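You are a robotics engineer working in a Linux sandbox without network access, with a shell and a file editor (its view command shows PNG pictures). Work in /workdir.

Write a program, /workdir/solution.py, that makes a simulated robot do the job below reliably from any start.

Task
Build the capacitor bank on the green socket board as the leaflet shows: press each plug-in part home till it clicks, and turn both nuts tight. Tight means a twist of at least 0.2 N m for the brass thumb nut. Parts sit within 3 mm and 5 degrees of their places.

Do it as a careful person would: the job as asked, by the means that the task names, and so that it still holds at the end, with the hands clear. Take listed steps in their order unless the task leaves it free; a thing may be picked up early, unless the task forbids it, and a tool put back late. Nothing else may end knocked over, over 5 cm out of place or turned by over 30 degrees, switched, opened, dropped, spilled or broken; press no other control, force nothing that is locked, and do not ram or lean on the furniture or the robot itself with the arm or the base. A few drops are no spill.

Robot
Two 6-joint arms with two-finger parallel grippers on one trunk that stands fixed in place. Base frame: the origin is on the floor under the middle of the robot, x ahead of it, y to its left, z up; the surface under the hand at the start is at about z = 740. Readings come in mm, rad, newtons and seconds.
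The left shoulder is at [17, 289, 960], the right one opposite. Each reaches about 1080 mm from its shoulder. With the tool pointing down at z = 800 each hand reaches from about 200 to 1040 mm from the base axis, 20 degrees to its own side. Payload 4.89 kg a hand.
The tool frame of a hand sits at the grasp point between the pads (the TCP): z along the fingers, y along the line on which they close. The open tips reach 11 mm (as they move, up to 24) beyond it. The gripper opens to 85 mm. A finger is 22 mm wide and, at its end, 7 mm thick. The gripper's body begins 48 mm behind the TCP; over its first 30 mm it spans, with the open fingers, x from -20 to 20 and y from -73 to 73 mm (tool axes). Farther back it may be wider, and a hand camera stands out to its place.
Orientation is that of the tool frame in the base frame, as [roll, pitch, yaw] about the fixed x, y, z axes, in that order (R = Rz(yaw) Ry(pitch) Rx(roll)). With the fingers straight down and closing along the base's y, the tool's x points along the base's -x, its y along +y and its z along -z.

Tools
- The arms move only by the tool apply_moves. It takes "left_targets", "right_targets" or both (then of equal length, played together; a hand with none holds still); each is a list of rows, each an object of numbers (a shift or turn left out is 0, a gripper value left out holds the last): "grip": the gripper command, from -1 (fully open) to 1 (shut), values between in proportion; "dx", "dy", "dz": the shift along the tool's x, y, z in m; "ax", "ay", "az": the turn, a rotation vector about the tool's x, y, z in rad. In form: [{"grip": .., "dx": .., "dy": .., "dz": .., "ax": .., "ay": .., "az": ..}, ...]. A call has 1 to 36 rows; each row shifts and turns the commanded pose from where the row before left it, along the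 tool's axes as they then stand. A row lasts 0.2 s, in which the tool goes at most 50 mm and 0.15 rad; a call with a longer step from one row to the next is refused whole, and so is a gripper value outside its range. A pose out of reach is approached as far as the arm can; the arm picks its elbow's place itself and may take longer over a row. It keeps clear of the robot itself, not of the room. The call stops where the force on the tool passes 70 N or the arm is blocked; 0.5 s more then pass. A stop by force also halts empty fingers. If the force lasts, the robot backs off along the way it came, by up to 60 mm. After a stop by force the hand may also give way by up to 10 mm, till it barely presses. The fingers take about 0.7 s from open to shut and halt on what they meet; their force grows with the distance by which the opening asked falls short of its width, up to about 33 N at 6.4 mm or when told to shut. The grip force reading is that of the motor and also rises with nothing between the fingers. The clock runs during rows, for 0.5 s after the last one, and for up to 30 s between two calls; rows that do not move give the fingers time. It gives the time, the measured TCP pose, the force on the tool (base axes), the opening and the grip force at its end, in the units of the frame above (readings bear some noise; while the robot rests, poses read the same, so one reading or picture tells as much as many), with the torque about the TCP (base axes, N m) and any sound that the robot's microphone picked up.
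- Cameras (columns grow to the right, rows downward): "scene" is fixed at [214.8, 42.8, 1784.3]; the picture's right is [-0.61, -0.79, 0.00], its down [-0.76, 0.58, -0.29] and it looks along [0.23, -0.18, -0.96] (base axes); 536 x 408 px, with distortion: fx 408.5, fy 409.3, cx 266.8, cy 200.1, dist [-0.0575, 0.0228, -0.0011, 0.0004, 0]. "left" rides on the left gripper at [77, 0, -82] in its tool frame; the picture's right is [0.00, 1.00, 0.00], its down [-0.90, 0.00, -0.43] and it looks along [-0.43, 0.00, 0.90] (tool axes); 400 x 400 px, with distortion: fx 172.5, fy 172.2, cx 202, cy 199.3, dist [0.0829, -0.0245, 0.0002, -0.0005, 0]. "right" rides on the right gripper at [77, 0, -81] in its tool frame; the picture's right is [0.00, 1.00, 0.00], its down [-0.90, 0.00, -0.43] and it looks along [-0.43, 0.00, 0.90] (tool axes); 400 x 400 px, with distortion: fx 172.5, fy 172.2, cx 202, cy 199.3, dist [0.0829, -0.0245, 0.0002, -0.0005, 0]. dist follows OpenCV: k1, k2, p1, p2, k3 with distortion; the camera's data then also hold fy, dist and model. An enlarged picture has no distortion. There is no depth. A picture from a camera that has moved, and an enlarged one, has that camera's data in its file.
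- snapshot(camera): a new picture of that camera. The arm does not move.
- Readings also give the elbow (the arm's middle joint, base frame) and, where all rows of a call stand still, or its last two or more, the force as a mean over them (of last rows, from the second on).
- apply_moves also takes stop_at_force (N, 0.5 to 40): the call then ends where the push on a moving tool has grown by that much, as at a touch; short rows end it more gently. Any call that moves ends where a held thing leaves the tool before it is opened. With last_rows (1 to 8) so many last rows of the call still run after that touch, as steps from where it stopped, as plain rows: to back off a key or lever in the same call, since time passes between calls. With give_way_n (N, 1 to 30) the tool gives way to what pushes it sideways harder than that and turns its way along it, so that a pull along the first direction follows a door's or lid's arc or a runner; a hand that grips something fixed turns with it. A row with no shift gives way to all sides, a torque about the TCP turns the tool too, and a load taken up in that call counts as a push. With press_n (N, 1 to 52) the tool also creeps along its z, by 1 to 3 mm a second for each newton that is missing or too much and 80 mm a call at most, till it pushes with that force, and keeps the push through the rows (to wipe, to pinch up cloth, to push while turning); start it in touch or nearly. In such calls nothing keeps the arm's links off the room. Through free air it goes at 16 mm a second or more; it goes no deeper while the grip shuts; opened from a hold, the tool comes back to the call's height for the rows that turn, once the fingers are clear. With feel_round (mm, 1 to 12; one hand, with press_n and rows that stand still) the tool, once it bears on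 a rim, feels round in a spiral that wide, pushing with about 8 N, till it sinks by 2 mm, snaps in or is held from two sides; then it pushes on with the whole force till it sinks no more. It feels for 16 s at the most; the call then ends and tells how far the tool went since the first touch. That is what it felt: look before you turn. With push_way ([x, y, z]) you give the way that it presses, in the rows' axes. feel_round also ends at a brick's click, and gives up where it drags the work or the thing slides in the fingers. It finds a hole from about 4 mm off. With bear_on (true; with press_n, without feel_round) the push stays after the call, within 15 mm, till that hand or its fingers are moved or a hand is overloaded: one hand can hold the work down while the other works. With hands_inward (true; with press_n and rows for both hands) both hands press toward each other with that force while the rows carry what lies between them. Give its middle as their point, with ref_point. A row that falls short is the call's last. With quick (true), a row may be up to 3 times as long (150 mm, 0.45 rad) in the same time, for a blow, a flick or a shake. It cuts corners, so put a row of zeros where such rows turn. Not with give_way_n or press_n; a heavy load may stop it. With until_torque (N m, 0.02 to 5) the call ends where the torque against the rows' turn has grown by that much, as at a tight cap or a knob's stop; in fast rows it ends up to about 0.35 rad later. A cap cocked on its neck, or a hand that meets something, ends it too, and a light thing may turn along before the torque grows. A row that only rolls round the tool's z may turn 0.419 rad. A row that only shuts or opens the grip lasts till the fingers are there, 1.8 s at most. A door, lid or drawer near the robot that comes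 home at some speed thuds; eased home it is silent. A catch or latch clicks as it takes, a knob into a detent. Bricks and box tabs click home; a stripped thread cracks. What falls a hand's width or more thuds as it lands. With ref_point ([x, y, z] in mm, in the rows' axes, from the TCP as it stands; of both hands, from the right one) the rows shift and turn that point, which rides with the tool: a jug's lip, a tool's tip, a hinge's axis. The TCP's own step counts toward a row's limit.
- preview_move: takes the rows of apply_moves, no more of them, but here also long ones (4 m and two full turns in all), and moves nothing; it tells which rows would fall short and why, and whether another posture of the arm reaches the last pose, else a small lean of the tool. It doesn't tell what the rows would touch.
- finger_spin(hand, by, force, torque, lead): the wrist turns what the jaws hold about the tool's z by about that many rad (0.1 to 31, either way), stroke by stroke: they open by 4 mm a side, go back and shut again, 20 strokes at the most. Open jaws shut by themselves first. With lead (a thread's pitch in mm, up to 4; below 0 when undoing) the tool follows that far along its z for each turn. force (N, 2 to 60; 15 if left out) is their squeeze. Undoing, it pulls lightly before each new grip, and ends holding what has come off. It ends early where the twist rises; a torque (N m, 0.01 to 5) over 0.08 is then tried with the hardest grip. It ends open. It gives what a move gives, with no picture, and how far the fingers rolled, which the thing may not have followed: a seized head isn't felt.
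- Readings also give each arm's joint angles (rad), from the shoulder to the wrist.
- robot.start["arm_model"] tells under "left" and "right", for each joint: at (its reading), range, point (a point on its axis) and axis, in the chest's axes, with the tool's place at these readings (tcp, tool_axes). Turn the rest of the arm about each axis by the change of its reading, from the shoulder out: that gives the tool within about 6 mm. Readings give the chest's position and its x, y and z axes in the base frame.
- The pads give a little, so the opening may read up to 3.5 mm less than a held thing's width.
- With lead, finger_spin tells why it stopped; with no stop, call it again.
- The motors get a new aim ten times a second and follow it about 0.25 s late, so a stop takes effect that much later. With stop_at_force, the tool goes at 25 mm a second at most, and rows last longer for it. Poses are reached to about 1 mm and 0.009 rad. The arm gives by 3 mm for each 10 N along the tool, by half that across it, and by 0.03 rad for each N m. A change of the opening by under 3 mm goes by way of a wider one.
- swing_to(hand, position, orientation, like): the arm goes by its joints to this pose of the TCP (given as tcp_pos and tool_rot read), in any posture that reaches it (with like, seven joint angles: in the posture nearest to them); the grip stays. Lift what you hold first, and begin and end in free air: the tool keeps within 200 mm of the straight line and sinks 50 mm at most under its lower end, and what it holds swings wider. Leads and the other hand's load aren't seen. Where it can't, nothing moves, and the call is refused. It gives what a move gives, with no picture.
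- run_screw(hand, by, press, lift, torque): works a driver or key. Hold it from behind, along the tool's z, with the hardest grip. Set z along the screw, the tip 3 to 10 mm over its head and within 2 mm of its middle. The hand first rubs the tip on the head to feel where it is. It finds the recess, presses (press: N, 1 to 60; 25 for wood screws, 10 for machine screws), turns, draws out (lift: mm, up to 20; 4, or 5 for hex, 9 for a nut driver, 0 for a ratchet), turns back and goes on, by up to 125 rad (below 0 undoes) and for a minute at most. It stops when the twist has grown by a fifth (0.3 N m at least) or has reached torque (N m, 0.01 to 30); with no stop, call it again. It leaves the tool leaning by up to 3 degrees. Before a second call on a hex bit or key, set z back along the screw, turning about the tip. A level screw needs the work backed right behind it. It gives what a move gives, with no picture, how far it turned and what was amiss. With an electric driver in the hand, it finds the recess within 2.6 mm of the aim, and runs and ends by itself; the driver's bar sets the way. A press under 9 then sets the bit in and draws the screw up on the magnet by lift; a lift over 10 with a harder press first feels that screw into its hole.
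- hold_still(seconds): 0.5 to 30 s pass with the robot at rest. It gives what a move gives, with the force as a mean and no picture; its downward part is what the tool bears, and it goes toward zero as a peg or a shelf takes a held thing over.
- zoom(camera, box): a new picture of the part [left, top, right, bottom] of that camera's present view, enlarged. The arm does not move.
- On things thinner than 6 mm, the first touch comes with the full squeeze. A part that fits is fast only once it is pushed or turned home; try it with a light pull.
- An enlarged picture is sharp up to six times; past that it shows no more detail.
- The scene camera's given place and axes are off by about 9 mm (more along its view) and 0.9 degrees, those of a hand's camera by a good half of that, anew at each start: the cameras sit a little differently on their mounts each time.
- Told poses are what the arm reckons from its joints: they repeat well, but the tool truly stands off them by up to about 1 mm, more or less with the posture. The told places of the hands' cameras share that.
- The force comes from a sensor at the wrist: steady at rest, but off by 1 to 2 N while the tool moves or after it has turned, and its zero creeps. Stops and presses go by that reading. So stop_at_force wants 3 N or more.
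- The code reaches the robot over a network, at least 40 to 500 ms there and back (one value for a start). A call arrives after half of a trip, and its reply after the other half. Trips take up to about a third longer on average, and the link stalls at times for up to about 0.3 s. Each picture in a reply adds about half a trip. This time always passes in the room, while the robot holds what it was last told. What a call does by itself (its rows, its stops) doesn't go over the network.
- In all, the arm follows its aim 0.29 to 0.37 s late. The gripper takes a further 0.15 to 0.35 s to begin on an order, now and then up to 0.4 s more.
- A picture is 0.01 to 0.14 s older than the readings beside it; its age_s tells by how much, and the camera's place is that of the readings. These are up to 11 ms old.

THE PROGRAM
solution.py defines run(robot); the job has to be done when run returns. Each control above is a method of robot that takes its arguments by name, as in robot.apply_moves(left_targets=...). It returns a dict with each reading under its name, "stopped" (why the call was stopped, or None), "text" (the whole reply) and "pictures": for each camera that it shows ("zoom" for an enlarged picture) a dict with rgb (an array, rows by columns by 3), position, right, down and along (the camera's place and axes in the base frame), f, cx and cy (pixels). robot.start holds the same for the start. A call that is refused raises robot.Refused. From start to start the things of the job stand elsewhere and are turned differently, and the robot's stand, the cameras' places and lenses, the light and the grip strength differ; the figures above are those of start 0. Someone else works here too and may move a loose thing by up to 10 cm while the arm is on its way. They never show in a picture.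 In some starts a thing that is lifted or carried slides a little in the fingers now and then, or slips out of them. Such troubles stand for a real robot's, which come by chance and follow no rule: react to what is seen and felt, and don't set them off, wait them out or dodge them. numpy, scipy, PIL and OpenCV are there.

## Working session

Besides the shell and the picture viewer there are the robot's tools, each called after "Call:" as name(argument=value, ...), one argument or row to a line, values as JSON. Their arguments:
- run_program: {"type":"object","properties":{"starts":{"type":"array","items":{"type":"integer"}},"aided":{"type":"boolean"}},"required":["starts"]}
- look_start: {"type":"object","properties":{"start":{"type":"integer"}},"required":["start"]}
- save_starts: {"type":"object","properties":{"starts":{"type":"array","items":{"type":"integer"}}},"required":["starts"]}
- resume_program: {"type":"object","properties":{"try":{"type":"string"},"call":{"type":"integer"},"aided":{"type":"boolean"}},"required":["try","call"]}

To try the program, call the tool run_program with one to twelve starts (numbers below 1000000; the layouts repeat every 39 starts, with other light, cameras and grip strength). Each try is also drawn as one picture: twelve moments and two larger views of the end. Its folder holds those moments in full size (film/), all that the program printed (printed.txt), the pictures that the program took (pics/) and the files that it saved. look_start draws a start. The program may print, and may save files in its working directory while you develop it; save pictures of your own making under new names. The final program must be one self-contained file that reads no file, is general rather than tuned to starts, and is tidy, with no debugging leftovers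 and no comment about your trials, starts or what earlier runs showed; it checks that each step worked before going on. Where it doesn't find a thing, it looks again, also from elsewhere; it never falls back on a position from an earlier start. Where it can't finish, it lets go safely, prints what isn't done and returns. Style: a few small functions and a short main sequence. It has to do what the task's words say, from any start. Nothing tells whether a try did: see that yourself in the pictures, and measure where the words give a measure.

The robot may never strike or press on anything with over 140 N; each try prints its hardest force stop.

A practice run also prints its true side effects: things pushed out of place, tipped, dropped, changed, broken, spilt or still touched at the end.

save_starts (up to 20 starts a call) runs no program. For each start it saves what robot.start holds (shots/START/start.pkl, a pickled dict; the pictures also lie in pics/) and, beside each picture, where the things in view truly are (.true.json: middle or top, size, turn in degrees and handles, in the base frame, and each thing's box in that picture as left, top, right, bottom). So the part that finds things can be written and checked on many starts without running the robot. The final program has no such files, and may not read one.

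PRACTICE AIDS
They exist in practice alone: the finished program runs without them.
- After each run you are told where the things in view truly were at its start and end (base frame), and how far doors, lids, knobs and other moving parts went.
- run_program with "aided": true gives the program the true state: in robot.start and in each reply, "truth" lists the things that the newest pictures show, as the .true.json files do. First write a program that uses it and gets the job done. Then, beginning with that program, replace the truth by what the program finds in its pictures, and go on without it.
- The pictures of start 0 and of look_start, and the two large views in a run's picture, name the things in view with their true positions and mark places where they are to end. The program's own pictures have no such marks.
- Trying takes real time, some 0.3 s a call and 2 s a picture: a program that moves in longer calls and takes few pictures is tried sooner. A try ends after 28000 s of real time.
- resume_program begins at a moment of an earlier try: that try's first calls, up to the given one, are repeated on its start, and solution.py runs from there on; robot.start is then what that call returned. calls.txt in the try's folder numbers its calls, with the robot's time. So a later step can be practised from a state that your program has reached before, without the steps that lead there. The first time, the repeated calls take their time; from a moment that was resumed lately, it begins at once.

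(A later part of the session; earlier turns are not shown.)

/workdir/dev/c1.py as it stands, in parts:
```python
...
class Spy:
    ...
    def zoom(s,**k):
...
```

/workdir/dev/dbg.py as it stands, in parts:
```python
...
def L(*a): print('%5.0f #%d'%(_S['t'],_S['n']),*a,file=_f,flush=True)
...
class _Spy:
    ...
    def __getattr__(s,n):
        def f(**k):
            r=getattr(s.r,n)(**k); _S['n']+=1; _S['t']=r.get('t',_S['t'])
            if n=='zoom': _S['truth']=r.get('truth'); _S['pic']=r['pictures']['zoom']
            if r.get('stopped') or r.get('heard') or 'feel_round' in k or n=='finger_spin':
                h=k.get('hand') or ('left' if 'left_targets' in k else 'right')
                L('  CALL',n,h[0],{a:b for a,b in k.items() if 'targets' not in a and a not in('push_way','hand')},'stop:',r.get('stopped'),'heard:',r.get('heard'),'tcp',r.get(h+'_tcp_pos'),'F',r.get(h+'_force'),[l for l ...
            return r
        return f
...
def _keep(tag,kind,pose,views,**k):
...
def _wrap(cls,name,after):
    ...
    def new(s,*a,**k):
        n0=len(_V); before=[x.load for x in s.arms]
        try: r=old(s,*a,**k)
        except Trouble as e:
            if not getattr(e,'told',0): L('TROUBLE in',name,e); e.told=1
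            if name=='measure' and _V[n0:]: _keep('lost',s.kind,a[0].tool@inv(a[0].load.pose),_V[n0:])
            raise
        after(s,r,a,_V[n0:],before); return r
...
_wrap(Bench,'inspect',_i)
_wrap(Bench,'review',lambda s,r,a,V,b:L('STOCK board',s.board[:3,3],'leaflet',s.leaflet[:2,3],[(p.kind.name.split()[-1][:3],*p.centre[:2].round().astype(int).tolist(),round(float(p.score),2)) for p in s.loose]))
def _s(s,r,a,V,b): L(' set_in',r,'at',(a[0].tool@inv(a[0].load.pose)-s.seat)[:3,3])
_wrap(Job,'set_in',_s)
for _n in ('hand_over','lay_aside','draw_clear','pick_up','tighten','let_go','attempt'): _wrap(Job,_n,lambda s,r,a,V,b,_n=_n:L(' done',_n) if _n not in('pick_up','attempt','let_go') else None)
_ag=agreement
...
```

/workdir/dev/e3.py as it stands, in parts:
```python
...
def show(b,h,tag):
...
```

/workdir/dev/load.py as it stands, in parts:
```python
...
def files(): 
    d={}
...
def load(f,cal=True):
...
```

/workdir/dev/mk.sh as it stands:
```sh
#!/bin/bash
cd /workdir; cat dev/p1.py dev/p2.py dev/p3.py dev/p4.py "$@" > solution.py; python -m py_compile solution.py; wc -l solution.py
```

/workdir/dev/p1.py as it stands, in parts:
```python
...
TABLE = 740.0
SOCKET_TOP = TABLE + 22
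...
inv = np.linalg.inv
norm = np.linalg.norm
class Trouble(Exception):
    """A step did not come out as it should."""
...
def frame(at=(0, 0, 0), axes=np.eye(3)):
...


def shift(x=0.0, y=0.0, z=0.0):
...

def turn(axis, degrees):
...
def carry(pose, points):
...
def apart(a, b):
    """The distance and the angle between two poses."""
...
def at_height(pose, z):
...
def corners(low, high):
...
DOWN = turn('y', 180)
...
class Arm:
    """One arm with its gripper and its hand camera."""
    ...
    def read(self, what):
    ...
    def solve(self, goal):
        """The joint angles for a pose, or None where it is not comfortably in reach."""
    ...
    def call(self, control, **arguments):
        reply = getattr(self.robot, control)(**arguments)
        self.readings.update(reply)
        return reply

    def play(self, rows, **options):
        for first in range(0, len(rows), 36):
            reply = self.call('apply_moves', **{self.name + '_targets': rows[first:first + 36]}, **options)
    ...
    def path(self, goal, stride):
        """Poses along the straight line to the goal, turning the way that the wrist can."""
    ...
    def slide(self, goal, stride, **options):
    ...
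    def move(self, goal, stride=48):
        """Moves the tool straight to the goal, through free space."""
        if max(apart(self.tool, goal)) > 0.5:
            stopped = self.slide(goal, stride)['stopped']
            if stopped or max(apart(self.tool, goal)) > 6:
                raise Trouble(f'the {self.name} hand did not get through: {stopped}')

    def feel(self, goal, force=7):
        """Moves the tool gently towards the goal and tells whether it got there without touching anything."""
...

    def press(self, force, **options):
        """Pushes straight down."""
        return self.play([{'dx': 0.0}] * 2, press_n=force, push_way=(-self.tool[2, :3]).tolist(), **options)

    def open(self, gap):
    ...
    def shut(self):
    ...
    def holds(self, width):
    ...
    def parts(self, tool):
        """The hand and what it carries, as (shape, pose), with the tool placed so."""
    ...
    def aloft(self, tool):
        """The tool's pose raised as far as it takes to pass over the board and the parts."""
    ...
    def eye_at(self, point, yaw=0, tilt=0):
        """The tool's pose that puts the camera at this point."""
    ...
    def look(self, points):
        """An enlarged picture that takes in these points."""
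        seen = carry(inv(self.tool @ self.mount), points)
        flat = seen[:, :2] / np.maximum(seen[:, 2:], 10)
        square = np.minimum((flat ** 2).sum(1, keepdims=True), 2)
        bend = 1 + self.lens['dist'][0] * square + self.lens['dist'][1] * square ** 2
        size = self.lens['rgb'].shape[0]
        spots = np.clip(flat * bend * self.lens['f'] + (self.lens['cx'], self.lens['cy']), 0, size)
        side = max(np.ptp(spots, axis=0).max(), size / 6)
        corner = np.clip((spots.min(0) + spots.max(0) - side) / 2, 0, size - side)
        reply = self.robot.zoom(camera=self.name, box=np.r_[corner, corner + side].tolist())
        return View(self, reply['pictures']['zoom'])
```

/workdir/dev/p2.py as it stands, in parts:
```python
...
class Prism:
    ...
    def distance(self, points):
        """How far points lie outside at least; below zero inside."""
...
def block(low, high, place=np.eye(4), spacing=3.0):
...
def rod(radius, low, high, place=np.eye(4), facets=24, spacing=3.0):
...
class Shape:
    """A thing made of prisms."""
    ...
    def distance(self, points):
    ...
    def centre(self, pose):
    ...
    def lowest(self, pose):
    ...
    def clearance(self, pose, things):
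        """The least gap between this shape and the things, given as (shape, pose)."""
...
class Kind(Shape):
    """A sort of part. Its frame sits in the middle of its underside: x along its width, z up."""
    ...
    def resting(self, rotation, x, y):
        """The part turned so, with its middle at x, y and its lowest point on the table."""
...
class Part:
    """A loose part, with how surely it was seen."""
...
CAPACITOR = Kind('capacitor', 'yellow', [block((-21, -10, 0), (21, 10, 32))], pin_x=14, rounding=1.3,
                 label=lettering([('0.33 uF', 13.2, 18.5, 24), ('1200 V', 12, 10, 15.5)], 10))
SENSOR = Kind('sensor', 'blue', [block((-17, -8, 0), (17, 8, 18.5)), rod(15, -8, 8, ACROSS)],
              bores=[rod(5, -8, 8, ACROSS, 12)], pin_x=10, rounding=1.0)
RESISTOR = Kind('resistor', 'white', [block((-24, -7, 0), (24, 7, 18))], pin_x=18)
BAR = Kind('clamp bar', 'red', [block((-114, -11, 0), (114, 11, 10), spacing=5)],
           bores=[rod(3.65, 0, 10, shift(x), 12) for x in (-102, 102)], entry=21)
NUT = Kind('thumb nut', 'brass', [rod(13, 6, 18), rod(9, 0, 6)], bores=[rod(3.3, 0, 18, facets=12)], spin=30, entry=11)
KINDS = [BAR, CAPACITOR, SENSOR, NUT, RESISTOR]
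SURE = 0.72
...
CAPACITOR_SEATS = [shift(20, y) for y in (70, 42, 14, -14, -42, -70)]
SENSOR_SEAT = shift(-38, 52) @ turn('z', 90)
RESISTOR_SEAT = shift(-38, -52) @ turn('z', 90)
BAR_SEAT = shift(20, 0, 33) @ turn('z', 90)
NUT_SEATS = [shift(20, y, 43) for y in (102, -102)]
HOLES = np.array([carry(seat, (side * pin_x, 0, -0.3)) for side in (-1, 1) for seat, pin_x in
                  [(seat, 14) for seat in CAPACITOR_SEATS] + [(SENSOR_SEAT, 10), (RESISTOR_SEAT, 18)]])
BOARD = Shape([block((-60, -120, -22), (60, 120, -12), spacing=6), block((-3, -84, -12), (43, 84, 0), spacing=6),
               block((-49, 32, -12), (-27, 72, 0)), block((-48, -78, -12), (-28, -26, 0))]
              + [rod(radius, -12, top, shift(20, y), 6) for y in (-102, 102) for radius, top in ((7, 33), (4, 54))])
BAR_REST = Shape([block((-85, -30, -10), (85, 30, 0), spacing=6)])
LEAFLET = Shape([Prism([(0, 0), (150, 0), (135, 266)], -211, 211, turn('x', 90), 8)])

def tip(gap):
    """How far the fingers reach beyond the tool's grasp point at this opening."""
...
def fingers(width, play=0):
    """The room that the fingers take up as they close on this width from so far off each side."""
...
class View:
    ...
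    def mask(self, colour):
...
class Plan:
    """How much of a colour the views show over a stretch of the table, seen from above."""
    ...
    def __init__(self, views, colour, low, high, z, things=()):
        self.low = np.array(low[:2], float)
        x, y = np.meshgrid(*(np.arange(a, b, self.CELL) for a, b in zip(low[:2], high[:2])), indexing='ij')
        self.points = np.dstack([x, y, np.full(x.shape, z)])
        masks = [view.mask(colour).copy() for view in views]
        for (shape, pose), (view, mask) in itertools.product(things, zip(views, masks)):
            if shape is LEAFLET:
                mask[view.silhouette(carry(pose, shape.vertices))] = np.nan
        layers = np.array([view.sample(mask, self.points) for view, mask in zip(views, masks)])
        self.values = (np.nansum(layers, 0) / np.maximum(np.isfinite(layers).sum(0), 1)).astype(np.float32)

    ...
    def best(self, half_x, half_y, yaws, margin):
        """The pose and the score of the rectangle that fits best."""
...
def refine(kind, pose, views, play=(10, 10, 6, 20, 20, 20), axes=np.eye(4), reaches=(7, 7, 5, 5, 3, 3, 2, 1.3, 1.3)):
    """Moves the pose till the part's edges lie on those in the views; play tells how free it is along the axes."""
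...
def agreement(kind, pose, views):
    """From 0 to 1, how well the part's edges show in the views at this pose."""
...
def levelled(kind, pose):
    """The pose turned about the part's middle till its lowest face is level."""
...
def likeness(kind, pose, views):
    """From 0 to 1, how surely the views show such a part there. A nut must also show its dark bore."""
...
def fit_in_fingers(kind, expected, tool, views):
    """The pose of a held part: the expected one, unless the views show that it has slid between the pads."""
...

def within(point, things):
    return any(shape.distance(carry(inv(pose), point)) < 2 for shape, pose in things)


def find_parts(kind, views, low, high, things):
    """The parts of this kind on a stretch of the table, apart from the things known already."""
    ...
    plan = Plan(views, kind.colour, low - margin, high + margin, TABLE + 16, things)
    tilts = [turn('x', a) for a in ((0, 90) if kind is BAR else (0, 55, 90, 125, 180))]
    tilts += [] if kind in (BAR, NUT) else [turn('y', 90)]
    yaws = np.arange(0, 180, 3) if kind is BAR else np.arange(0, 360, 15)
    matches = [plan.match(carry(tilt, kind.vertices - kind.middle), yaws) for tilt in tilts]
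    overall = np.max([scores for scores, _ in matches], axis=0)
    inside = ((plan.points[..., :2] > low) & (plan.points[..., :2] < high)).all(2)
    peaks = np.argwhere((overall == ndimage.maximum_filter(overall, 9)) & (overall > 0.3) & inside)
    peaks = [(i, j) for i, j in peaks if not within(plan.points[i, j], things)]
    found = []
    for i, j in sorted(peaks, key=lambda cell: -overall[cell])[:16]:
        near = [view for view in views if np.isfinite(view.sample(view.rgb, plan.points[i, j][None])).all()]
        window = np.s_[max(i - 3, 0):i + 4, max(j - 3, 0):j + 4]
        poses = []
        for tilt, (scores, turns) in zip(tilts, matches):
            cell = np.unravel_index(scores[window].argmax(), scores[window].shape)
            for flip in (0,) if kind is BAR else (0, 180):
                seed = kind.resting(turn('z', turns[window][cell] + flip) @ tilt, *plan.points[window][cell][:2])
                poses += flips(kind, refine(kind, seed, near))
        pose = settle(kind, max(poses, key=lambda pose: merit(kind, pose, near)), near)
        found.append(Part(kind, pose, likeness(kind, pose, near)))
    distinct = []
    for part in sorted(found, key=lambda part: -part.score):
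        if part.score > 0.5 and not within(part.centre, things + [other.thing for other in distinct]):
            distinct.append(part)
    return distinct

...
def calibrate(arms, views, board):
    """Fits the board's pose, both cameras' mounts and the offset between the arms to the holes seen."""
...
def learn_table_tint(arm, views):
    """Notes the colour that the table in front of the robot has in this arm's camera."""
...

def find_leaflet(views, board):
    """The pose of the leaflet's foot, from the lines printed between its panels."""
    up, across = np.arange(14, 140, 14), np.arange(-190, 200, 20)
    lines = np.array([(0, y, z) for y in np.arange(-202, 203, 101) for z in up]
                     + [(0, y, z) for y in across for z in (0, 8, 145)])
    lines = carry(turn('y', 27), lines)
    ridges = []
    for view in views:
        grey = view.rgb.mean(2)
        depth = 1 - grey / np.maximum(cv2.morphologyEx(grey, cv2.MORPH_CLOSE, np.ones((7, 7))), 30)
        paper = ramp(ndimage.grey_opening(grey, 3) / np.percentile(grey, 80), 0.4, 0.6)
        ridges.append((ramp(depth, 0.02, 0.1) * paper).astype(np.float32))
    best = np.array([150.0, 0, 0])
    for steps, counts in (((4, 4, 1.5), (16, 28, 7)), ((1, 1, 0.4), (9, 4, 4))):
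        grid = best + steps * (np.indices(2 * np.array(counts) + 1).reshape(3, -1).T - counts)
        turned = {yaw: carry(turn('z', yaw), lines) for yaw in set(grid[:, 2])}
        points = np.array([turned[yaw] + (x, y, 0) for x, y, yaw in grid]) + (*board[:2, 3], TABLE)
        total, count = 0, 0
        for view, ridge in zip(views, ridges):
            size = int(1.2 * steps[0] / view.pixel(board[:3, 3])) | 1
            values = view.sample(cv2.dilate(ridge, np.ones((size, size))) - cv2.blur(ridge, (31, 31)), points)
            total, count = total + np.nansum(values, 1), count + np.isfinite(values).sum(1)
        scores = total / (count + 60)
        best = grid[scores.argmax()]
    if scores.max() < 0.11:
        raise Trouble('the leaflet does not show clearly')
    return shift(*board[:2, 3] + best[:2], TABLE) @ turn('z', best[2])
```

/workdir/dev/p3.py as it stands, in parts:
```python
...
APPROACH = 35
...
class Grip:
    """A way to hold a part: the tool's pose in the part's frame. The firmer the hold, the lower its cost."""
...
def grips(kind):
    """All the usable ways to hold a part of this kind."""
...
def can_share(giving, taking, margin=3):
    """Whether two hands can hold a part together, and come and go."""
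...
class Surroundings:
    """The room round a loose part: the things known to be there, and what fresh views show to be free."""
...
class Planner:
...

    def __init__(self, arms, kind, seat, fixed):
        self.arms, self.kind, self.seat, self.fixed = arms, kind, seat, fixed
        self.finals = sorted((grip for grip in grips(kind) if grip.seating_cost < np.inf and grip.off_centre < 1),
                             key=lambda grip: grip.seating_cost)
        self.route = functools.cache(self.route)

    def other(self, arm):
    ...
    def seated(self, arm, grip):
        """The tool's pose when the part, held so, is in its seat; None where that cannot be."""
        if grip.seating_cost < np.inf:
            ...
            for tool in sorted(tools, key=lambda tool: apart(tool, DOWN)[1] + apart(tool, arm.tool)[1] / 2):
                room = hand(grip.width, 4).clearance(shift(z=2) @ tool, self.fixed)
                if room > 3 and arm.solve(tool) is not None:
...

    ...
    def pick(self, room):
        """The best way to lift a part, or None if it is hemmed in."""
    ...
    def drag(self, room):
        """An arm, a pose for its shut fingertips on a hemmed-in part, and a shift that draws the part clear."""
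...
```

View /workdir/view/a.png

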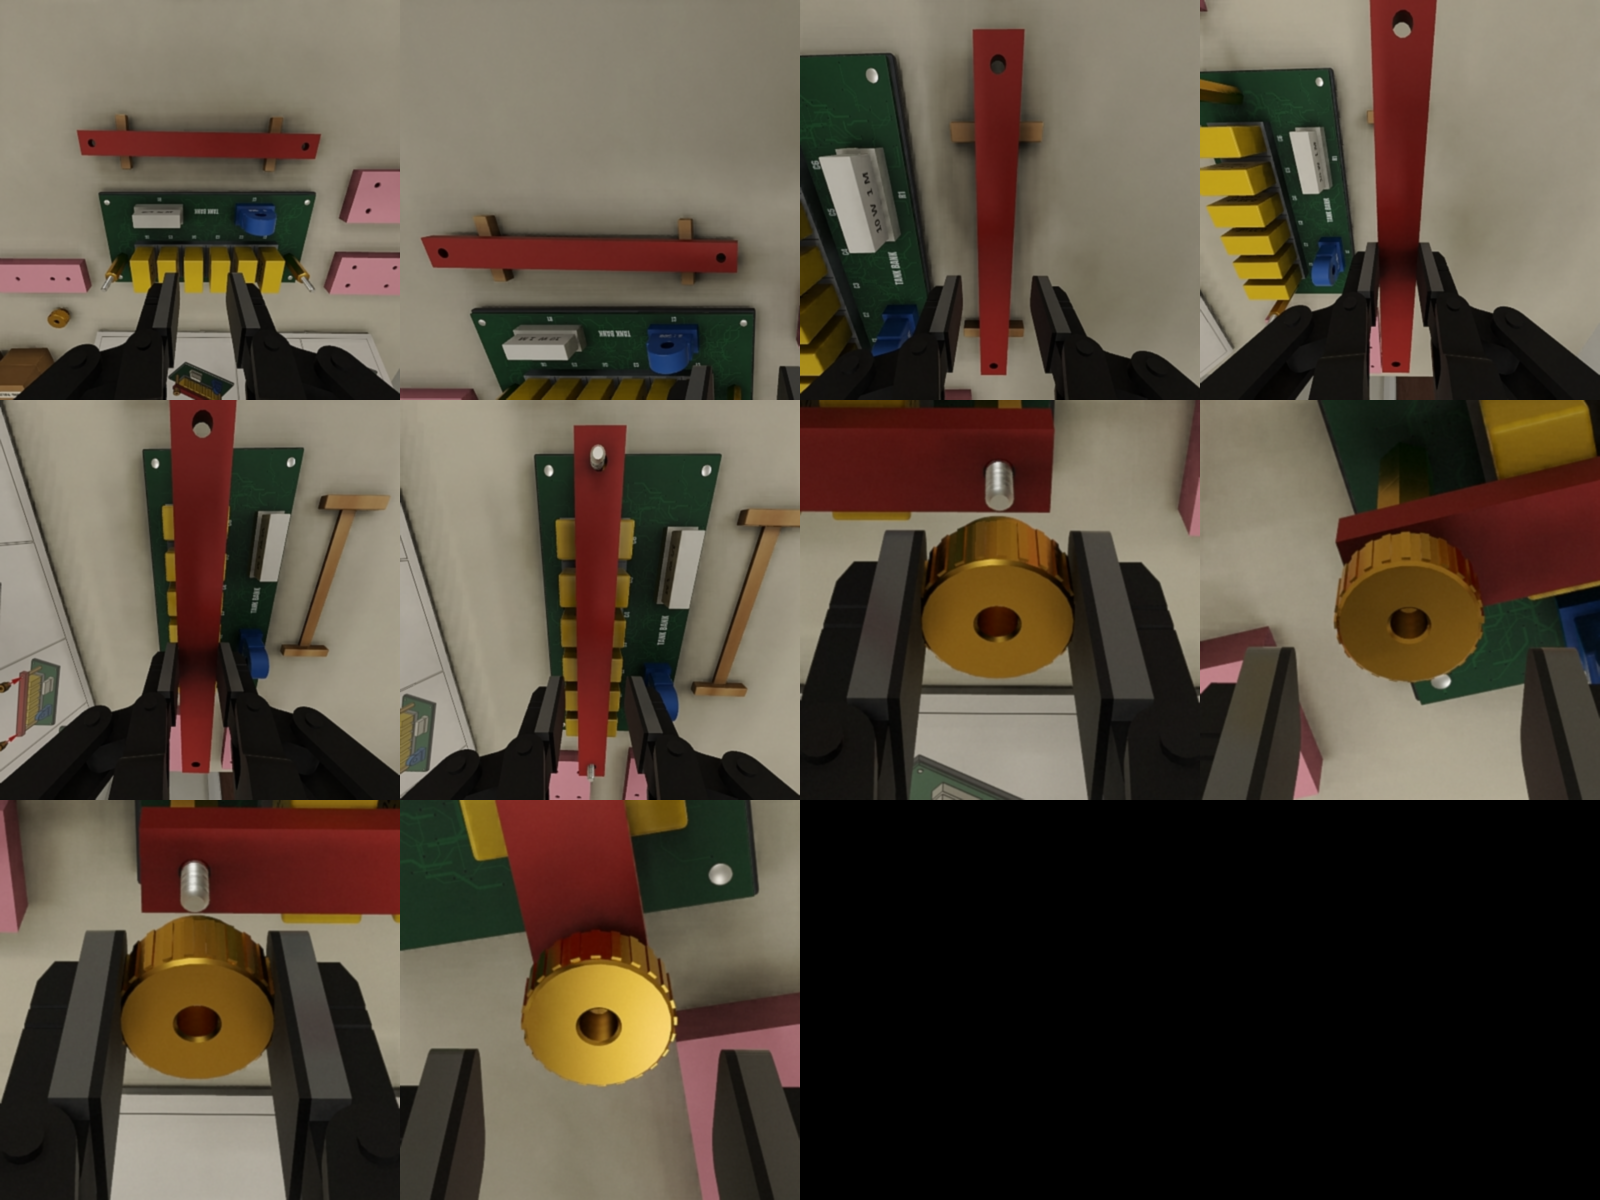

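```bash
cd /workdir; python - <<'E'
def sub(f,a,b,n=1):
    s=open(f).read(); assert s.count(a)>=1,(f,a); open(f,'w').write(s.replace(a,b) if n==0 else s.replace(a,b,n))
# ---- p1
sub('dev/p1.py','''        if max(apart(self.tool, goal)) > 0.5:
            stopped = self.slide(goal, stride)['stopped']
            if stopped or max(apart(self.tool, goal)) > 6:
                raise Trouble(f'the {self.name} hand did not get through: {stopped}')
''','''        for tolerance in (0.5, 3):
            if max(apart(self.tool, goal)) > tolerance and self.slide(goal, stride)['stopped']:
                break
        if max(apart(self.tool, goal)) > 6:
            raise Trouble(f'the {self.name} hand did not get through')
''')
sub('dev/p1.py','''    def press(self, force, **options):
        """Pushes straight down."""
        return self.play([{'dx': 0.0}] * 2, press_n=force, push_way=(-self.tool[2, :3]).tolist(), **options)
''','''    def press(self, force, radius):
        """Pushes straight down, feeling round for a way in. Tells whether something clicked."""
        reply = self.play([{'dx': 0.0}] * 2, press_n=force, feel_round=radius, push_way=(-self.tool[2, :3]).tolist())
        return 'snap' in str(reply.get('heard'))
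''')
sub('dev/p1.py','''        reply = getattr(self.robot, control)(**arguments)
        self.readings.update(reply)
''','''        try:
            reply = getattr(self.robot, control)(**arguments)
        except self.robot.Refused as refusal:
            raise Trouble(f'the robot refused a call: {refusal}') from refusal
        self.readings.update(reply)
''')
sub('dev/p1.py',"reply = self.robot.zoom(camera=self.name, box=","reply = self.call('zoom', camera=self.name, box=")
# ---- p2
sub('dev/p2.py','''BOARD = Shape([block((-60, -120, -22), (60, 120, -12), spacing=6), block((-3, -84, -12), (43, 84, 0), spacing=6),
               block((-49, 32, -12), (-27, 72, 0)), block((-48, -78, -12), (-28, -26, 0))]
              + [rod(radius, -12, top, shift(20, y), 6) for y in (-102, 102) for radius, top in ((7, 33), (4, 54))])
BAR_REST = Shape([block((-85, -30, -10), (85, 30, 0), spacing=6)])
''','''PLATE = Kind('board', 'green', [block((-60, -120, -22), (60, 120, -12), spacing=6)], rounding=0)
BOARD = Shape(PLATE.bodies + [block((-3, -84, -12), (43, 84, 0), spacing=6), block((-49, 32, -12), (-27, 72, 0)),
                              block((-48, -78, -12), (-28, -26, 0))]
              + [rod(radius, -12, top, shift(20, y), 6) for y in (-102, 102) for radius, top in ((7, 33), (4, 54))])
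BAR_REST = Shape([block((-70, -6, -10), (70, 6, -3))] + [block((x - 7, -27, -10), (x + 7, 27, 0)) for x in (-75, 75)])
''')
sub('dev/p2.py',"            if shape is LEAFLET:\n                mask[","            if shape is LEAFLET or isinstance(shape, Kind):\n                mask[")
sub('dev/p2.py','''def within(point, things):
    return any(shape.distance(carry(inv(pose), point)) < 2 for shape, pose in things)
''','''def within(points, things, margin=2):
    return np.any([shape.distance(carry(inv(pose), points)) < margin for shape, pose in things], axis=0)


def ground(point, things):
    """How far above the table something rests that lies on these things at this point."""
    heights = np.arange(0, 66)
    return (heights * within(np.r_[point[:2], TABLE] + np.outer(heights, (0, 0, 1)), things, 0.5)).max()
''')
sub('dev/p2.py',"    peaks = [(i, j) for i, j in peaks if not within(plan.points[i, j], things)]\n",
"    peaks = [(i, j) for i, j in peaks if not within(plan.points[i, j], [t for t in things if t[0] is not BOARD])]\n")
sub('dev/p2.py','''        poses = []
        for tilt, (scores''','''        poses, raised = [], shift(z=ground(plan.points[i, j], things))
        for tilt, (scores''')
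sub('dev/p2.py',"refine(kind, seed, near))","refine(kind, raised @ seed, near))")
sub('dev/p2.py','''def find_leaflet(views, board):''','''def find_plate(views, low, high):
    """The pose of the board from its green plate, and how well that shows."""
    rough, _ = Plan(views, 'green', low, high, TABLE + 10).best(60, 120, np.arange(-40, 41, 2), 10)
    pose = refine(PLATE, at_height(rough, SOCKET_TOP), views, (10, 10, 0.01, 0.01, 0.01, 5))
    return pose, agreement(PLATE, pose, views)


def find_leaflet(views, board):''')
# ---- p3
sub('dev/p3.py','''    def __init__(self, arms, kind, seat, fixed):
        self.arms, self.kind, self.seat, self.fixed = arms, kind, seat, fixed
        self.finals = sorted((grip for grip in grips(kind) if grip.seating_cost < np.inf and grip.off_centre < 1),
                             key=lambda grip: grip.seating_cost)
        self.route = functools.cache(self.route)
''','''    def __init__(self, bench, kind, place):
        self.bench, self.arms, self.kind, self.place = bench, bench.arms, kind, place
        self.finals = sorted((grip for grip in grips(kind) if grip.seating_cost < np.inf and grip.off_centre < 1),
                             key=lambda grip: grip.seating_cost)
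        self.route = functools.cache(self.route)

    @property
    def seat(self):
        return self.bench.board @ self.place
''')
sub('dev/p3.py',"@ tool, self.fixed)","@ tool, self.bench.fixed)")
E
cat > dev/p4.py <<'E'


# ---------------------------------------------------------------- the bench

def square(centre, half):
    return np.array(centre) + corners((-half, -half, 0), (half, half, 0))


class Bench:
    """The arms, and what they have seen of the things on the table."""

    def __init__(self, robot):
        readings = dict(robot.start)
        self.arms = [Arm(robot, name, readings) for name in ('left', 'right')]
        self.board, self.leaflet, self.rest = None, None, None
        self.built, self.loose, self.views = [], [], []
        self.stations = itertools.cycle([(-30, 265), (-75, 180), (-10, 340)])

    @property
    def fixed(self):
        furniture = [(BOARD, self.board), (LEAFLET, self.leaflet), (BAR_REST, self.rest)]
        return ([thing for thing in furniture if thing[1] is not None]
                + [(kind, self.board @ place) for kind, place in self.built])

    def clear_of_leaflet(self, arm, tools):
        return self.leaflet is None or all(shape.clearance(pose, [(LEAFLET, self.leaflet)]) > 12
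                                           for tool in tools for shape, pose in arm.parts(tool))

    def travel(self, arm, goal):
        """Takes the hand up into free air and round the leaflet, to the goal or to right above it."""
        arm.move(arm.aloft(arm.tool))
        goal = arm.aloft(goal)
        if not self.clear_of_leaflet(arm, arm.path(goal, 30)):
            for pose in (arm.tool, goal):
                too_near = max(0, carry(inv(self.leaflet), pose[:3, 3])[0] + 120)
                arm.move(frame(-too_near * self.leaflet[:3, 0]) @ pose)
        arm.move(goal)

    def park(self, arm):
        self.travel(arm, shift(450, arm.side * 400, TABLE + 260) @ DOWN)

    def make_way(self, arm):
        self.park(self.arms[arm is self.arms[0]])

    def arm_for(self, point):
        """The arm on this point's side, with the other out of its way."""
        arm = self.arms[int(point[1] < self.board[1, 3] / 2)]
        self.make_way(arm)
        return arm

    def survey(self):
        """Takes pictures of the whole table, each time from other places."""
        (back, out), self.views = next(self.stations), []
        for arm in self.arms:
            arm.open(85)
        for x, arm in itertools.product((770, 455), self.arms):
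            self.travel(arm, arm.eye_at((x + back, arm.side * out, TABLE + 420)))
            self.views += [arm.look(square((x, arm.side * y, TABLE), 185)) for y in (115, 390)]

    def find_board(self):
        """Finds the board and the leaflet, and calibrates the cameras on the board's holes."""
        self.survey()
        for arm in self.arms:
            learn_table_tint(arm, self.views)
        rough, views = find_plate(self.views, (300, -400), (900, 400))[0], []
        for arm in self.arms:
            self.make_way(arm)
            side = arm.side
            for offset, yaw, tilt in (((-70, 0, 300), 0, 0), ((-30, side * 70, 210), 0, 0), ((0, -90, 215), 85, 0),
                                      ((0, 90, 215), -85, 0), ((0, side * 170, 190), -side * 90, -35)):
                self.travel(arm, arm.eye_at(rough[:3, 3] + offset, yaw, tilt))
                views.append(arm.look(carry(rough, corners((-48, -82, 0), (45, 82, 0)))))
        self.board = calibrate(self.arms, views, rough)
        self.review()

    def follow_board(self):
        """Sees whether the board, which lies loose, has shifted."""
        arm = min(self.arms, key=lambda arm: (arm.load is not None, apart(arm.tool, self.board)[0]))
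        self.make_way(arm)
        for half, offset in ((140, (-45, 0, 250)), (260, (-70, 0, 400)), (140, (-45, 20, 250))):
            middle = self.board[:3, 3]
            view = self.look_at(arm, middle, half, offset)
            pose, score = find_plate([view], middle - 260, middle + 260)
            moved = norm(carry(pose, HOLES) - carry(self.board, HOLES), axis=1).max()
            if score > 0.55 and moved > 1.2:
                self.board = at_height(pose, middle[2])
            if score > 0.55 and half < 200:
                return
        raise Trouble('the board does not show clearly')

    def review(self):
        """Works out from the last survey where the leaflet and the loose parts are."""
        self.leaflet = find_leaflet(self.views, self.board)
        middle = self.board[:2, 3]
        self.take_stock(self.views, middle + (-340, -480), middle + (260, 350), KINDS)

    def take_stock(self, views, low, high, kinds):
        """Replaces what was known of the loose parts on this stretch by what the views show."""
        self.loose = [part for part in self.loose if part.kind not in kinds
                      or (part.centre[:2] < low).any() or (part.centre[:2] > high).any()]
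        wanted = [kind for kind, _ in STEPS[len(self.built):]]
        for kind in filter(wanted.__contains__, kinds):
            sure = [part.thing for part in self.loose if part.score > SURE]
            self.loose += find_parts(kind, views, low, high, self.fixed + sure)

    def others(self, part):
        return [other.thing for other in self.loose if other is not part and other.score > SURE]

    def look_at(self, arm, point, half, offset):
        """A picture of a spot, from this offset across the tool."""
        for yaw, flip in itertools.product((0, -90, 90, -135, 135), (1, -1)):
            way = carry(turn('z', arm.side * yaw), np.multiply(offset, (1, arm.side * flip, 1)))
            tool = arm.eye_at(point + way, arm.side * yaw)
            if arm.solve(tool) is not None and self.clear_of_leaflet(arm, [tool]):
                self.travel(arm, tool)
                return arm.look(square(point, half))
        raise Trouble(f'no view of {point.round()}')

    def look_twice(self, point, half):
        arm = self.arm_for(point)
        return [self.look_at(arm, point, half, offset) for offset in ((-10, 0, 235), (-55, 115, 225))]

    def inspect(self, rough):
        """Looks closely at where a part was seen. Returns the room round each part of its kind there."""
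        kind, point = rough.kind, np.r_[rough.centre[:2], TABLE + 12]
        views = self.look_twice(point, 140 if kind is BAR else 115)
        self.take_stock(views, point[:2] - 80, point[:2] + 80, KINDS if kind is BAR else KINDS[1:])
        near = [part for part in self.loose if part.kind is kind and norm(part.centre[:2] - point[:2]) < 55]
        self.loose = [part for part in self.loose if part not in near or part.score > SURE]
        near = [part for part in near if part.score > SURE]
        if kind is BAR and near and self.rest is None and kind.lowest(near[0].pose) > TABLE + 7:
            self.rest = at_height(near[0].pose, TABLE + 10)
        return [Surroundings(part, self.fixed + self.others(part), views) for part in near]

    def candidates(self, kind):
        """The loose parts of a kind: those that lie on the board first, then the surest and the freest."""
        def promise(part):
            on_board = part.score > SURE and ground(part.centre, [(PLATE, self.board)]) > 0
            return on_board, min(part.score, 0.85) * 200 + kind.clearance(part.pose, self.others(part)) + part.score
        return sorted((part for part in self.loose if part.kind is kind), key=promise, reverse=True)

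    def free_spot(self, near):
        """A bare spot on the table in front of the board."""
        middle = self.board[:2, 3]
        plan = Plan(self.views, 'table', middle + (-280, -330), middle + (-50, 300), TABLE)
        things = self.fixed + [part.thing for part in self.loose]
        bare = (plan.values > 0.5) & ~within(plan.points + (0, 0, 6), things, 0)
        room = ndimage.distance_transform_edt(np.pad(ndimage.binary_closing(bare), 1))[1:-1, 1:-1] * plan.CELL
        merits = np.minimum(room, 75) - norm(plan.points[..., :2] - near[:2], axis=2) / 40
        return plan.points[np.unravel_index(merits.argmax(), merits.shape)]


# ---------------------------------------------------------------- handling one part

class Job(Planner):
    """Brings one part from the table to its seat."""

    def choose(self):
        """Finds a part that can be lifted; failing that, draws one clear or surveys the table anew."""
        hemmed_in = []
        for rough in self.bench.candidates(self.kind)[:6]:
            rooms = self.bench.inspect(rough)
            picks = [pick for pick in map(self.pick, rooms) if pick]
            if picks:
                return min(picks, key=lambda pick: pick.cost)
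            hemmed_in += rooms
        for room in hemmed_in:
            plan = self.drag(room)
            if plan:
                self.draw_clear(room.part, *plan)
                raise Trouble(f'a {self.kind.name} was hemmed in and had to be drawn clear')
        self.bench.survey()
        self.bench.review()
        raise Trouble(f'no {self.kind.name} could be lifted')

    def draw_clear(self, part, arm, tool, way):
        self.bench.make_way(arm)
        arm.shut()
        self.bench.travel(arm, tool)
        if not arm.feel(shift(z=-6) @ tool, 4):
            arm.slide(way @ arm.tool, 2, press_n=8, push_way=(-arm.tool[2, :3]).tolist())
        arm.move(arm.aloft(arm.tool))
        arm.open(85)
        self.bench.loose = [Part(self.kind, way @ part.pose, part.score) if other is part else other
                            for other in self.bench.loose]

    def close_in(self, arm, tool):
        if not arm.feel(tool):
            arm.move(tool @ shift(z=-APPROACH))
            raise Trouble(f'the {arm.name} hand touched something on its way to the {self.kind.name}')

    def look_between(self, lookers, pose):
        """Pictures of the part at this pose, from hands whose fingers may hide some of it."""
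        region = carry(pose, self.kind.middle + corners(-self.kind.size / 2 - 12, self.kind.size / 2 + 12))
        views = [looker.look(region) for looker in lookers]
        for view in views:
            view.in_front = [(fingers(looker.gap), looker.tool) for looker in lookers]
        return views

    def pick_up(self):
        """Lifts a part off the table and returns the arm that holds it."""
        _, arm, grip, play, part, views = self.choose()
        kind, gap = self.kind, grip.width + 2 * play
        self.bench.make_way(arm)
        arm.open(gap)
        ready = part.pose @ grip.pose @ shift(z=-APPROACH)
        self.bench.travel(arm, ready)
        if not arm.feel(ready):
            raise Trouble(f'something is in the way above the {kind.name}')
        close = self.look_between([arm], part.pose)
        pose = refine(kind, part.pose, views + close, (2, 2, 2, 1, 1, 3), reaches=(3, 2, 2, 1.3, 1.3))
        if agreement(kind, pose, close) < 0.6:
            raise Trouble(f'the {kind.name} is no longer where it was')
        tool = pose @ grip.pose
        self.close_in(arm, shift(z=max(0, TABLE + 2 - fingers(grip.width).lowest(tool))) @ tool)
        arm.shut()
        if not arm.holds(grip.width):
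            arm.open(gap)
            raise Trouble(f'the fingers did not close properly on the {kind.name}')
        arm.load = grip
        self.bench.loose.remove(part)
        arm.move(shift(z=15) @ arm.tool, 5)
        arm.move(arm.aloft(arm.tool), 20)
        self.measure(arm)
        return arm

    def measure(self, arm, *watchers):
        """Sees how the part really sits in the fingers, and returns its pose."""
        kind, expected = self.kind, arm.tool @ inv(arm.load.pose)
        if not arm.holds(arm.load.width):
            raise Trouble(f'the {kind.name} has slipped')
        views = self.look_between([arm, *watchers], expected)
        pose = fit_in_fingers(kind, expected, arm.tool, views)
        if agreement(kind, pose, views) < 0.55:
            raise Trouble(f'the {kind.name} does not show clearly in the fingers')
        arm.load = Grip(kind, inv(pose) @ arm.tool)
        return pose

    def hand_over(self, giver, route):
        """Passes the part to the other hand, unless it has shifted too far. Returns the arm that holds it."""
        taker, grip = self.other(giver), route.grip
        self.bench.travel(giver, route.meeting @ giver.load.pose)
        taker.open(grip.width + 11)
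        ready = giver.tool @ inv(giver.load.pose) @ grip.pose
        self.bench.travel(taker, ready @ shift(z=-90))
        leaving = taker
        try:
            taker.move(ready @ shift(z=-APPROACH - 10), 20)
            tool = self.measure(giver, taker) @ grip.pose
            if can_share(giver.load, grip, 0) and apart(tool, ready)[1] < 15:
                taker.move(tool @ shift(z=-APPROACH))
                self.close_in(taker, tool)
                taker.shut()
                if taker.holds(grip.width):
                    taker.load, leaving = grip, giver
                leaving.open((leaving.load or grip).width + 10)
                leaving.move(leaving.tool @ shift(z=-APPROACH - 10), 10)
                self.measure(self.other(leaving), leaving)
        finally:
            leaving.move(leaving.tool @ shift(z=-45))
            self.bench.park(leaving)
        return self.other(leaving)

    def lay_aside(self, arm):
        """Sets the part down on a bare spot, or the bar on its rest."""
        kind, grip = self.kind, arm.load
        if kind is BAR and self.bench.rest is not None:
            poses = [self.bench.rest @ spin for spin in kind.spins]
        else:
            level, spot = levelled(kind, DOWN @ inv(grip.pose)), self.bench.free_spot(arm.tool[:3, 3])
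            poses = [kind.resting(turn('z', yaw) @ level, *spot[:2]) for yaw in range(0, 360, 45)]
        poses = [pose for pose in poses if all(arm.solve(shift(z=z) @ pose @ grip.pose) is not None for z in (0, 110))]
        if not poses:
            raise Trouble(f'there is no place for the {kind.name}')
        pose = min(poses, key=lambda pose: apart(pose @ grip.pose, DOWN)[1])
        self.bench.make_way(arm)
        self.bench.travel(arm, pose @ grip.pose)
        arm.feel(shift(z=-5) @ pose @ grip.pose, 4)
        arm.open(grip.width + 14)
        self.bench.loose.append(Part(kind, pose, 1.0))
        arm.move(arm.aloft(arm.tool), 20)

    def set_in(self, arm):
        """Lowers the part on to its seat and presses it home. Tells whether it went in."""
        kind = self.kind
        self.bench.make_way(arm)
        self.bench.travel(arm, self.seated(arm, arm.load))
        self.measure(arm)
        tool = self.seated(arm, arm.load)
        if tool is None:
            return False
        arm.move(arm.aloft(tool))
        if arm.feel(shift(z=kind.entry + 2) @ tool):
            clicked = arm.press(16, 4) if kind.pins else arm.press(9, 3)
            if kind.pins and not clicked and (arm.tool - tool)[2, 3] < 6:
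                clicked = arm.press(28, 1)
            across, high = norm((arm.tool - tool)[:2, 3]), (arm.tool - tool)[2, 3]
            if clicked if kind.pins else across < 4 and high < (9.7 if kind is NUT else 3.5):
                return True
        arm.move(arm.aloft(arm.tool), 10)
        self.bench.follow_board()
        return False

    def tighten(self, arm):
        """Runs the nut down its stud till it resists, and tries whether it bears the twist that is asked for."""
        upright, arm.load = arm.tool[:3, :3], None
        for _ in range(5):
            if arm.call('finger_spin', hand=arm.name, by=31, lead=1, torque=0.3)['stopped']:
                arm.move(frame(arm.tool[:3, 3], upright))
                arm.shut()
                stopped = arm.play([{'az': 0.01}] * 20, until_torque=0.25)['stopped']
                arm.open(35)
                if 'torque' in str(stopped):
                    return
        raise Trouble('the thumb nut does not get tight')

    def let_go(self, arm, width):
        """Leaves the part in its seat and checks that it sits there."""
        arm.open(width + 9)
        arm.move(shift(z=APPROACH) @ arm.tool, 12)
        views = self.look_between([arm], self.seat)
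        pose = refine(self.kind, self.seat, views, (1, 1, 3, 2, 2, 2), reaches=(3, 3, 2, 1.3, 1.3))
        if agreement(self.kind, pose, views) < 0.55 or apart(pose, self.seat)[0] > 3.5:
            raise Trouble(f'the {self.kind.name} is not in its seat')

    def deliver(self):
        """Takes a part from the table to its seat and makes it fast there."""
        arm, misses = self.pick_up(), 0
        for _ in range(6):
            route = self.route(arm, arm.load)
            if route.grip is None or misses == 2:
                break
            if route.meeting is not None:
                arm = self.hand_over(arm, route)
            elif self.set_in(arm):
                width = arm.load.width
                if self.kind is NUT:
                    self.tighten(arm)
                return self.let_go(arm, width)
            else:
                misses += 1
        raise Trouble(f'the {self.kind.name} needs a better grip')

    def occupant(self):
        """The pose of a part that stands in the seat already, or None."""
        kind = self.kind
        views = self.bench.look_twice(kind.centre(self.seat), 130 if kind is BAR else 60)
        fits = [refine(kind, shift(z=z) @ self.seat, views, (2, 2, 6, 3, 3, 3)) for z in (0, 7)]
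        pose = max(fits, key=lambda fit: likeness(kind, fit, views))
        in_seat = norm((pose - self.seat)[:2, 3]) < 3 and -3 < (pose - self.seat)[2, 3] < kind.entry
        return pose if in_seat and likeness(kind, pose, views) > SURE else None

    def make_fast(self, pose):
        """Presses a part home with shut fingertips, or tightens a nut, that stands in its seat."""
        kind, arm = self.kind, self.bench.arm_for(pose[:3, 3])
        gap, height = (26, 4) if kind is NUT else (0, kind.size[2])
        tool = frame(carry(pose, (0, 0, height))) @ DOWN @ shift(z=-tip(gap))
        arm.open(gap + 10 * (kind is NUT))
        self.bench.travel(arm, tool)
        if kind is NUT:
            self.close_in(arm, tool)
            self.tighten(arm)
        elif arm.feel(shift(z=-4) @ tool, 4):
            raise Trouble(f'there is no {kind.name} in the seat')
        else:
            arm.press(25, 1)
        arm.move(shift(z=3) @ arm.tool)
        self.let_go(arm, 50)

    def recover(self):
        """Empties both hands safely, and looks for a part that has fallen."""
        for arm in self.arms:
            if arm.load and arm.gap > 8:
                self.lay_aside(arm)
            elif arm.load:
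                self.bench.survey()
                self.bench.review()

    def attempt(self, again):
        self.recover()
        self.bench.follow_board()
        pose = self.occupant() if again else None
        self.deliver() if pose is None else self.make_fast(pose)
        self.bench.built.append((self.kind, self.place))


# ---------------------------------------------------------------- the job

def persist(step, tries):
    """Tries a step till it works; the step is told whether it has failed before."""
    for count in range(tries):
        try:
            return step(count > 0)
        except Trouble as trouble:
            print(f'Trouble: {trouble}.')
    raise Trouble('a step has failed too often')


def run(robot):
    bench = Bench(robot)
    try:
        persist(lambda again: bench.find_board(), 3)
        for kind, place in STEPS:
            persist(Job(bench, kind, place).attempt, 10)
    except Trouble as trouble:
        print(f'Stopped: {trouble}.')
    for arm in bench.arms:
        bench.park(arm)
    left = [kind.name for kind, _ in STEPS[len(bench.built):]]
    print('Not fitted: ' + ', '.join(left) if left else 'The capacitor bank is built.')
E
python - <<'E'
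def sub(f,a,b,n=1):
    s=open(f).read(); assert s.count(a)>=1,(f,a); open(f,'w').write(s.replace(a,b) if n==0 else s.replace(a,b,n))
f='/workdir/dev/p2.py'
sub(f,'''NUT_SEATS = [shift(20, y, 43) for y in (102, -102)]
''','''STEPS = ([(CAPACITOR, seat) for seat in CAPACITOR_SEATS] + [(SENSOR, SENSOR_SEAT), (RESISTOR, RESISTOR_SEAT)]
         + [(BAR, shift(20, 0, 33) @ turn('z', 90))] + [(NUT, shift(20, y, 43)) for y in (102, -102)])
''')
sub(f,"BAR_SEAT = shift(20, 0, 33) @ turn('z', 90)\n","")
f='/workdir/dev/dbg.py'
sub(f,"for _n in ('hand_over','lay_aside','draw_clear','pick_up','tighten','let_go','attempt')","""_wrap(Job,'occupant',lambda s,r,a,V,b:(L(' occupant',None if r is None else (r-s.seat)[:3,3]),_keep('occupant',s.kind,s.seat if r is None else r,V)))
_fp=find_plate
def find_plate(views,low,high):
    p,s=_fp(views,low,high); tr=_S['truth']; tr=(tr['things'] if isinstance(tr,dict) else tr) or []
    L(' plate',p[:2,3],'%.2f yaw %.2f'%(s,np.degrees(np.arctan2(p[1,0],p[0,0]))),[(t['centre'][:2],t['yaw']) for t in tr if 'board' in t['name']]); return p,s
def _tr(tag):
    tr=_S['truth']; tr=(tr['things'] if isinstance(tr,dict) else tr) or []
for _n in ('hand_over','lay_aside','draw_clear','pick_up','tighten','let_go','attempt','make_fast')""")
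sub(f,"if r.get('stopped') or r.get('heard') or 'feel_round' in k or n=='finger_spin':","if n!='zoom' and (r.get('stopped') or r.get('heard') or 'feel_round' in k or 'until_torque' in k or n=='finger_spin'):")
sub(f,"'stop:',r.get('stopped'),","'stop:',str(r.get('stopped')).split('hand): ')[-1][:60],")
sub(f,"[l for l in r['text'].split('\\n') if 'rolled' in l or 'felt' in l or 'sank' in l])","'gap',r.get(h+'_grip_width'),[l[:70] for l in r['text'].split('\\n') if ('rolled' in l or 'felt' in l or 'first touch' in l) and 'stopped' not in l])")
sub(f,"if name=='measure' and _V[n0:]: _keep","if name=='measure' and _V[n0:] and a[0].load: _keep")
sub(f,"L('TROUBLE in',name,e)","L('TROUBLE in',name,e,'gaps',[x.gap for x in s.arms])")
sub(f,"def _s(s,r,a,V,b): L(' set_in',r,'at',(a[0].tool@inv(a[0].load.pose)-s.seat)[:3,3])","def _s(s,r,a,V,b): L(' set_in',r,'at',(a[0].tool@inv(a[0].load.pose)-s.seat)[:3,3])")
sub(f,"_wrap(Bench,'review',lambda s,r,a,V,b:L(","_wrap(Bench,'review',lambda s,r,a,V,b:_keep('survey',BAR,s.board,s.views,loose=[(p.kind.name,p.pose,p.score) for p in s.loose],built=len(s.built),leaflet=s.leaflet) or L(")
E
cd /workdir; dev/mk.sh dev/dbg.py; python - <<'E'
import pickle,json
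s=pickle.load(open('/workdir/shots/7/start.pkl','rb')); print(s.keys())
E
cat > dev/t14.py <<'E'
exec(open('/workdir/dev/load.py').read())
for n,f in list(files().items())[:8]:
    D=load(f); out=[]
    for v in D['V']('wide'):
        m=D['board'][:3,3]; t=time.time(); p,s=find_plate([v],m-260,m+260); out.append('%.2f %s %.2f'%(s,(p-D['board'])[:3,3],norm(carry(p,HOLES)-carry(D['board'],HOLES),axis=1).max()))
    print(n,out,'%.1fs'%(time.time()-t))
E
python dev/t14.py
```

```text
1491 solution.py
dict_keys(['stopped', 'text', 't', 'left_tcp_pos', 'left_tool_rot', 'left_force', 'left_moment', 'left_grip_width', 'left_gripper_force', 'left_joint angles', 'left_elbow', 'right_tcp_pos', 'right_tool_rot', 'right_force', 'right_moment', 'right_grip_width', 'right_gripper_force', 'right_joint angles', 'right_elbow', 'chest position', 'chest axes', 'pictures', 'arm_model'])
0 ['0.17 [ -1.69 106.    -0.12] 106.28', '0.79 [-1.55  1.21 -0.12] 1.99'] 0.2s
5 ['0.68 [-1.01 -0.89  0.16] 1.44', '0.05 [ 14.23 -23.84   0.16] 45.79'] 0.2s
6 ['0.77 [-1.58 -0.43  0.1 ] 1.88', '0.49 [ -1.33 -17.69   0.1 ] 17.75'] 0.2s
7 ['0.95 [ 0.77 -1.2   0.15] 1.44', '0.33 [ -1.84 -62.     0.15] 62.22'] 0.2s
8 [] 1.7s
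10 ['0.00 [25.81 32.79 -0.21] 78.10', '0.00 [26.68 -6.29 -0.21] 53.63'] 0.2s
12 ['0.07 [ 0.94 65.15 -0.29] 77.93', '0.85 [-0.76  0.13 -0.29] 0.89'] 0.2s
13 [] 1.6s
```

```bash
cd /workdir; python - <<'E'
def sub(f,a,b,n=1):
    s=open(f).read(); assert s.count(a)>=1,(f,a); open(f,'w').write(s.replace(a,b) if n==0 else s.replace(a,b,n))
sub('dev/p4.py','''        for arm in self.arms:
            if arm.load and arm.gap > 8:
                self.lay_aside(arm)
            elif arm.load:
''','''        for arm in self.arms:
            if not arm.load:
                continue
            arm.shut()
            if arm.gap > 8:
                self.lay_aside(arm)
            else:
''')
E
dev/mk.sh dev/dbg.py
```

```text
1494 solution.py
```

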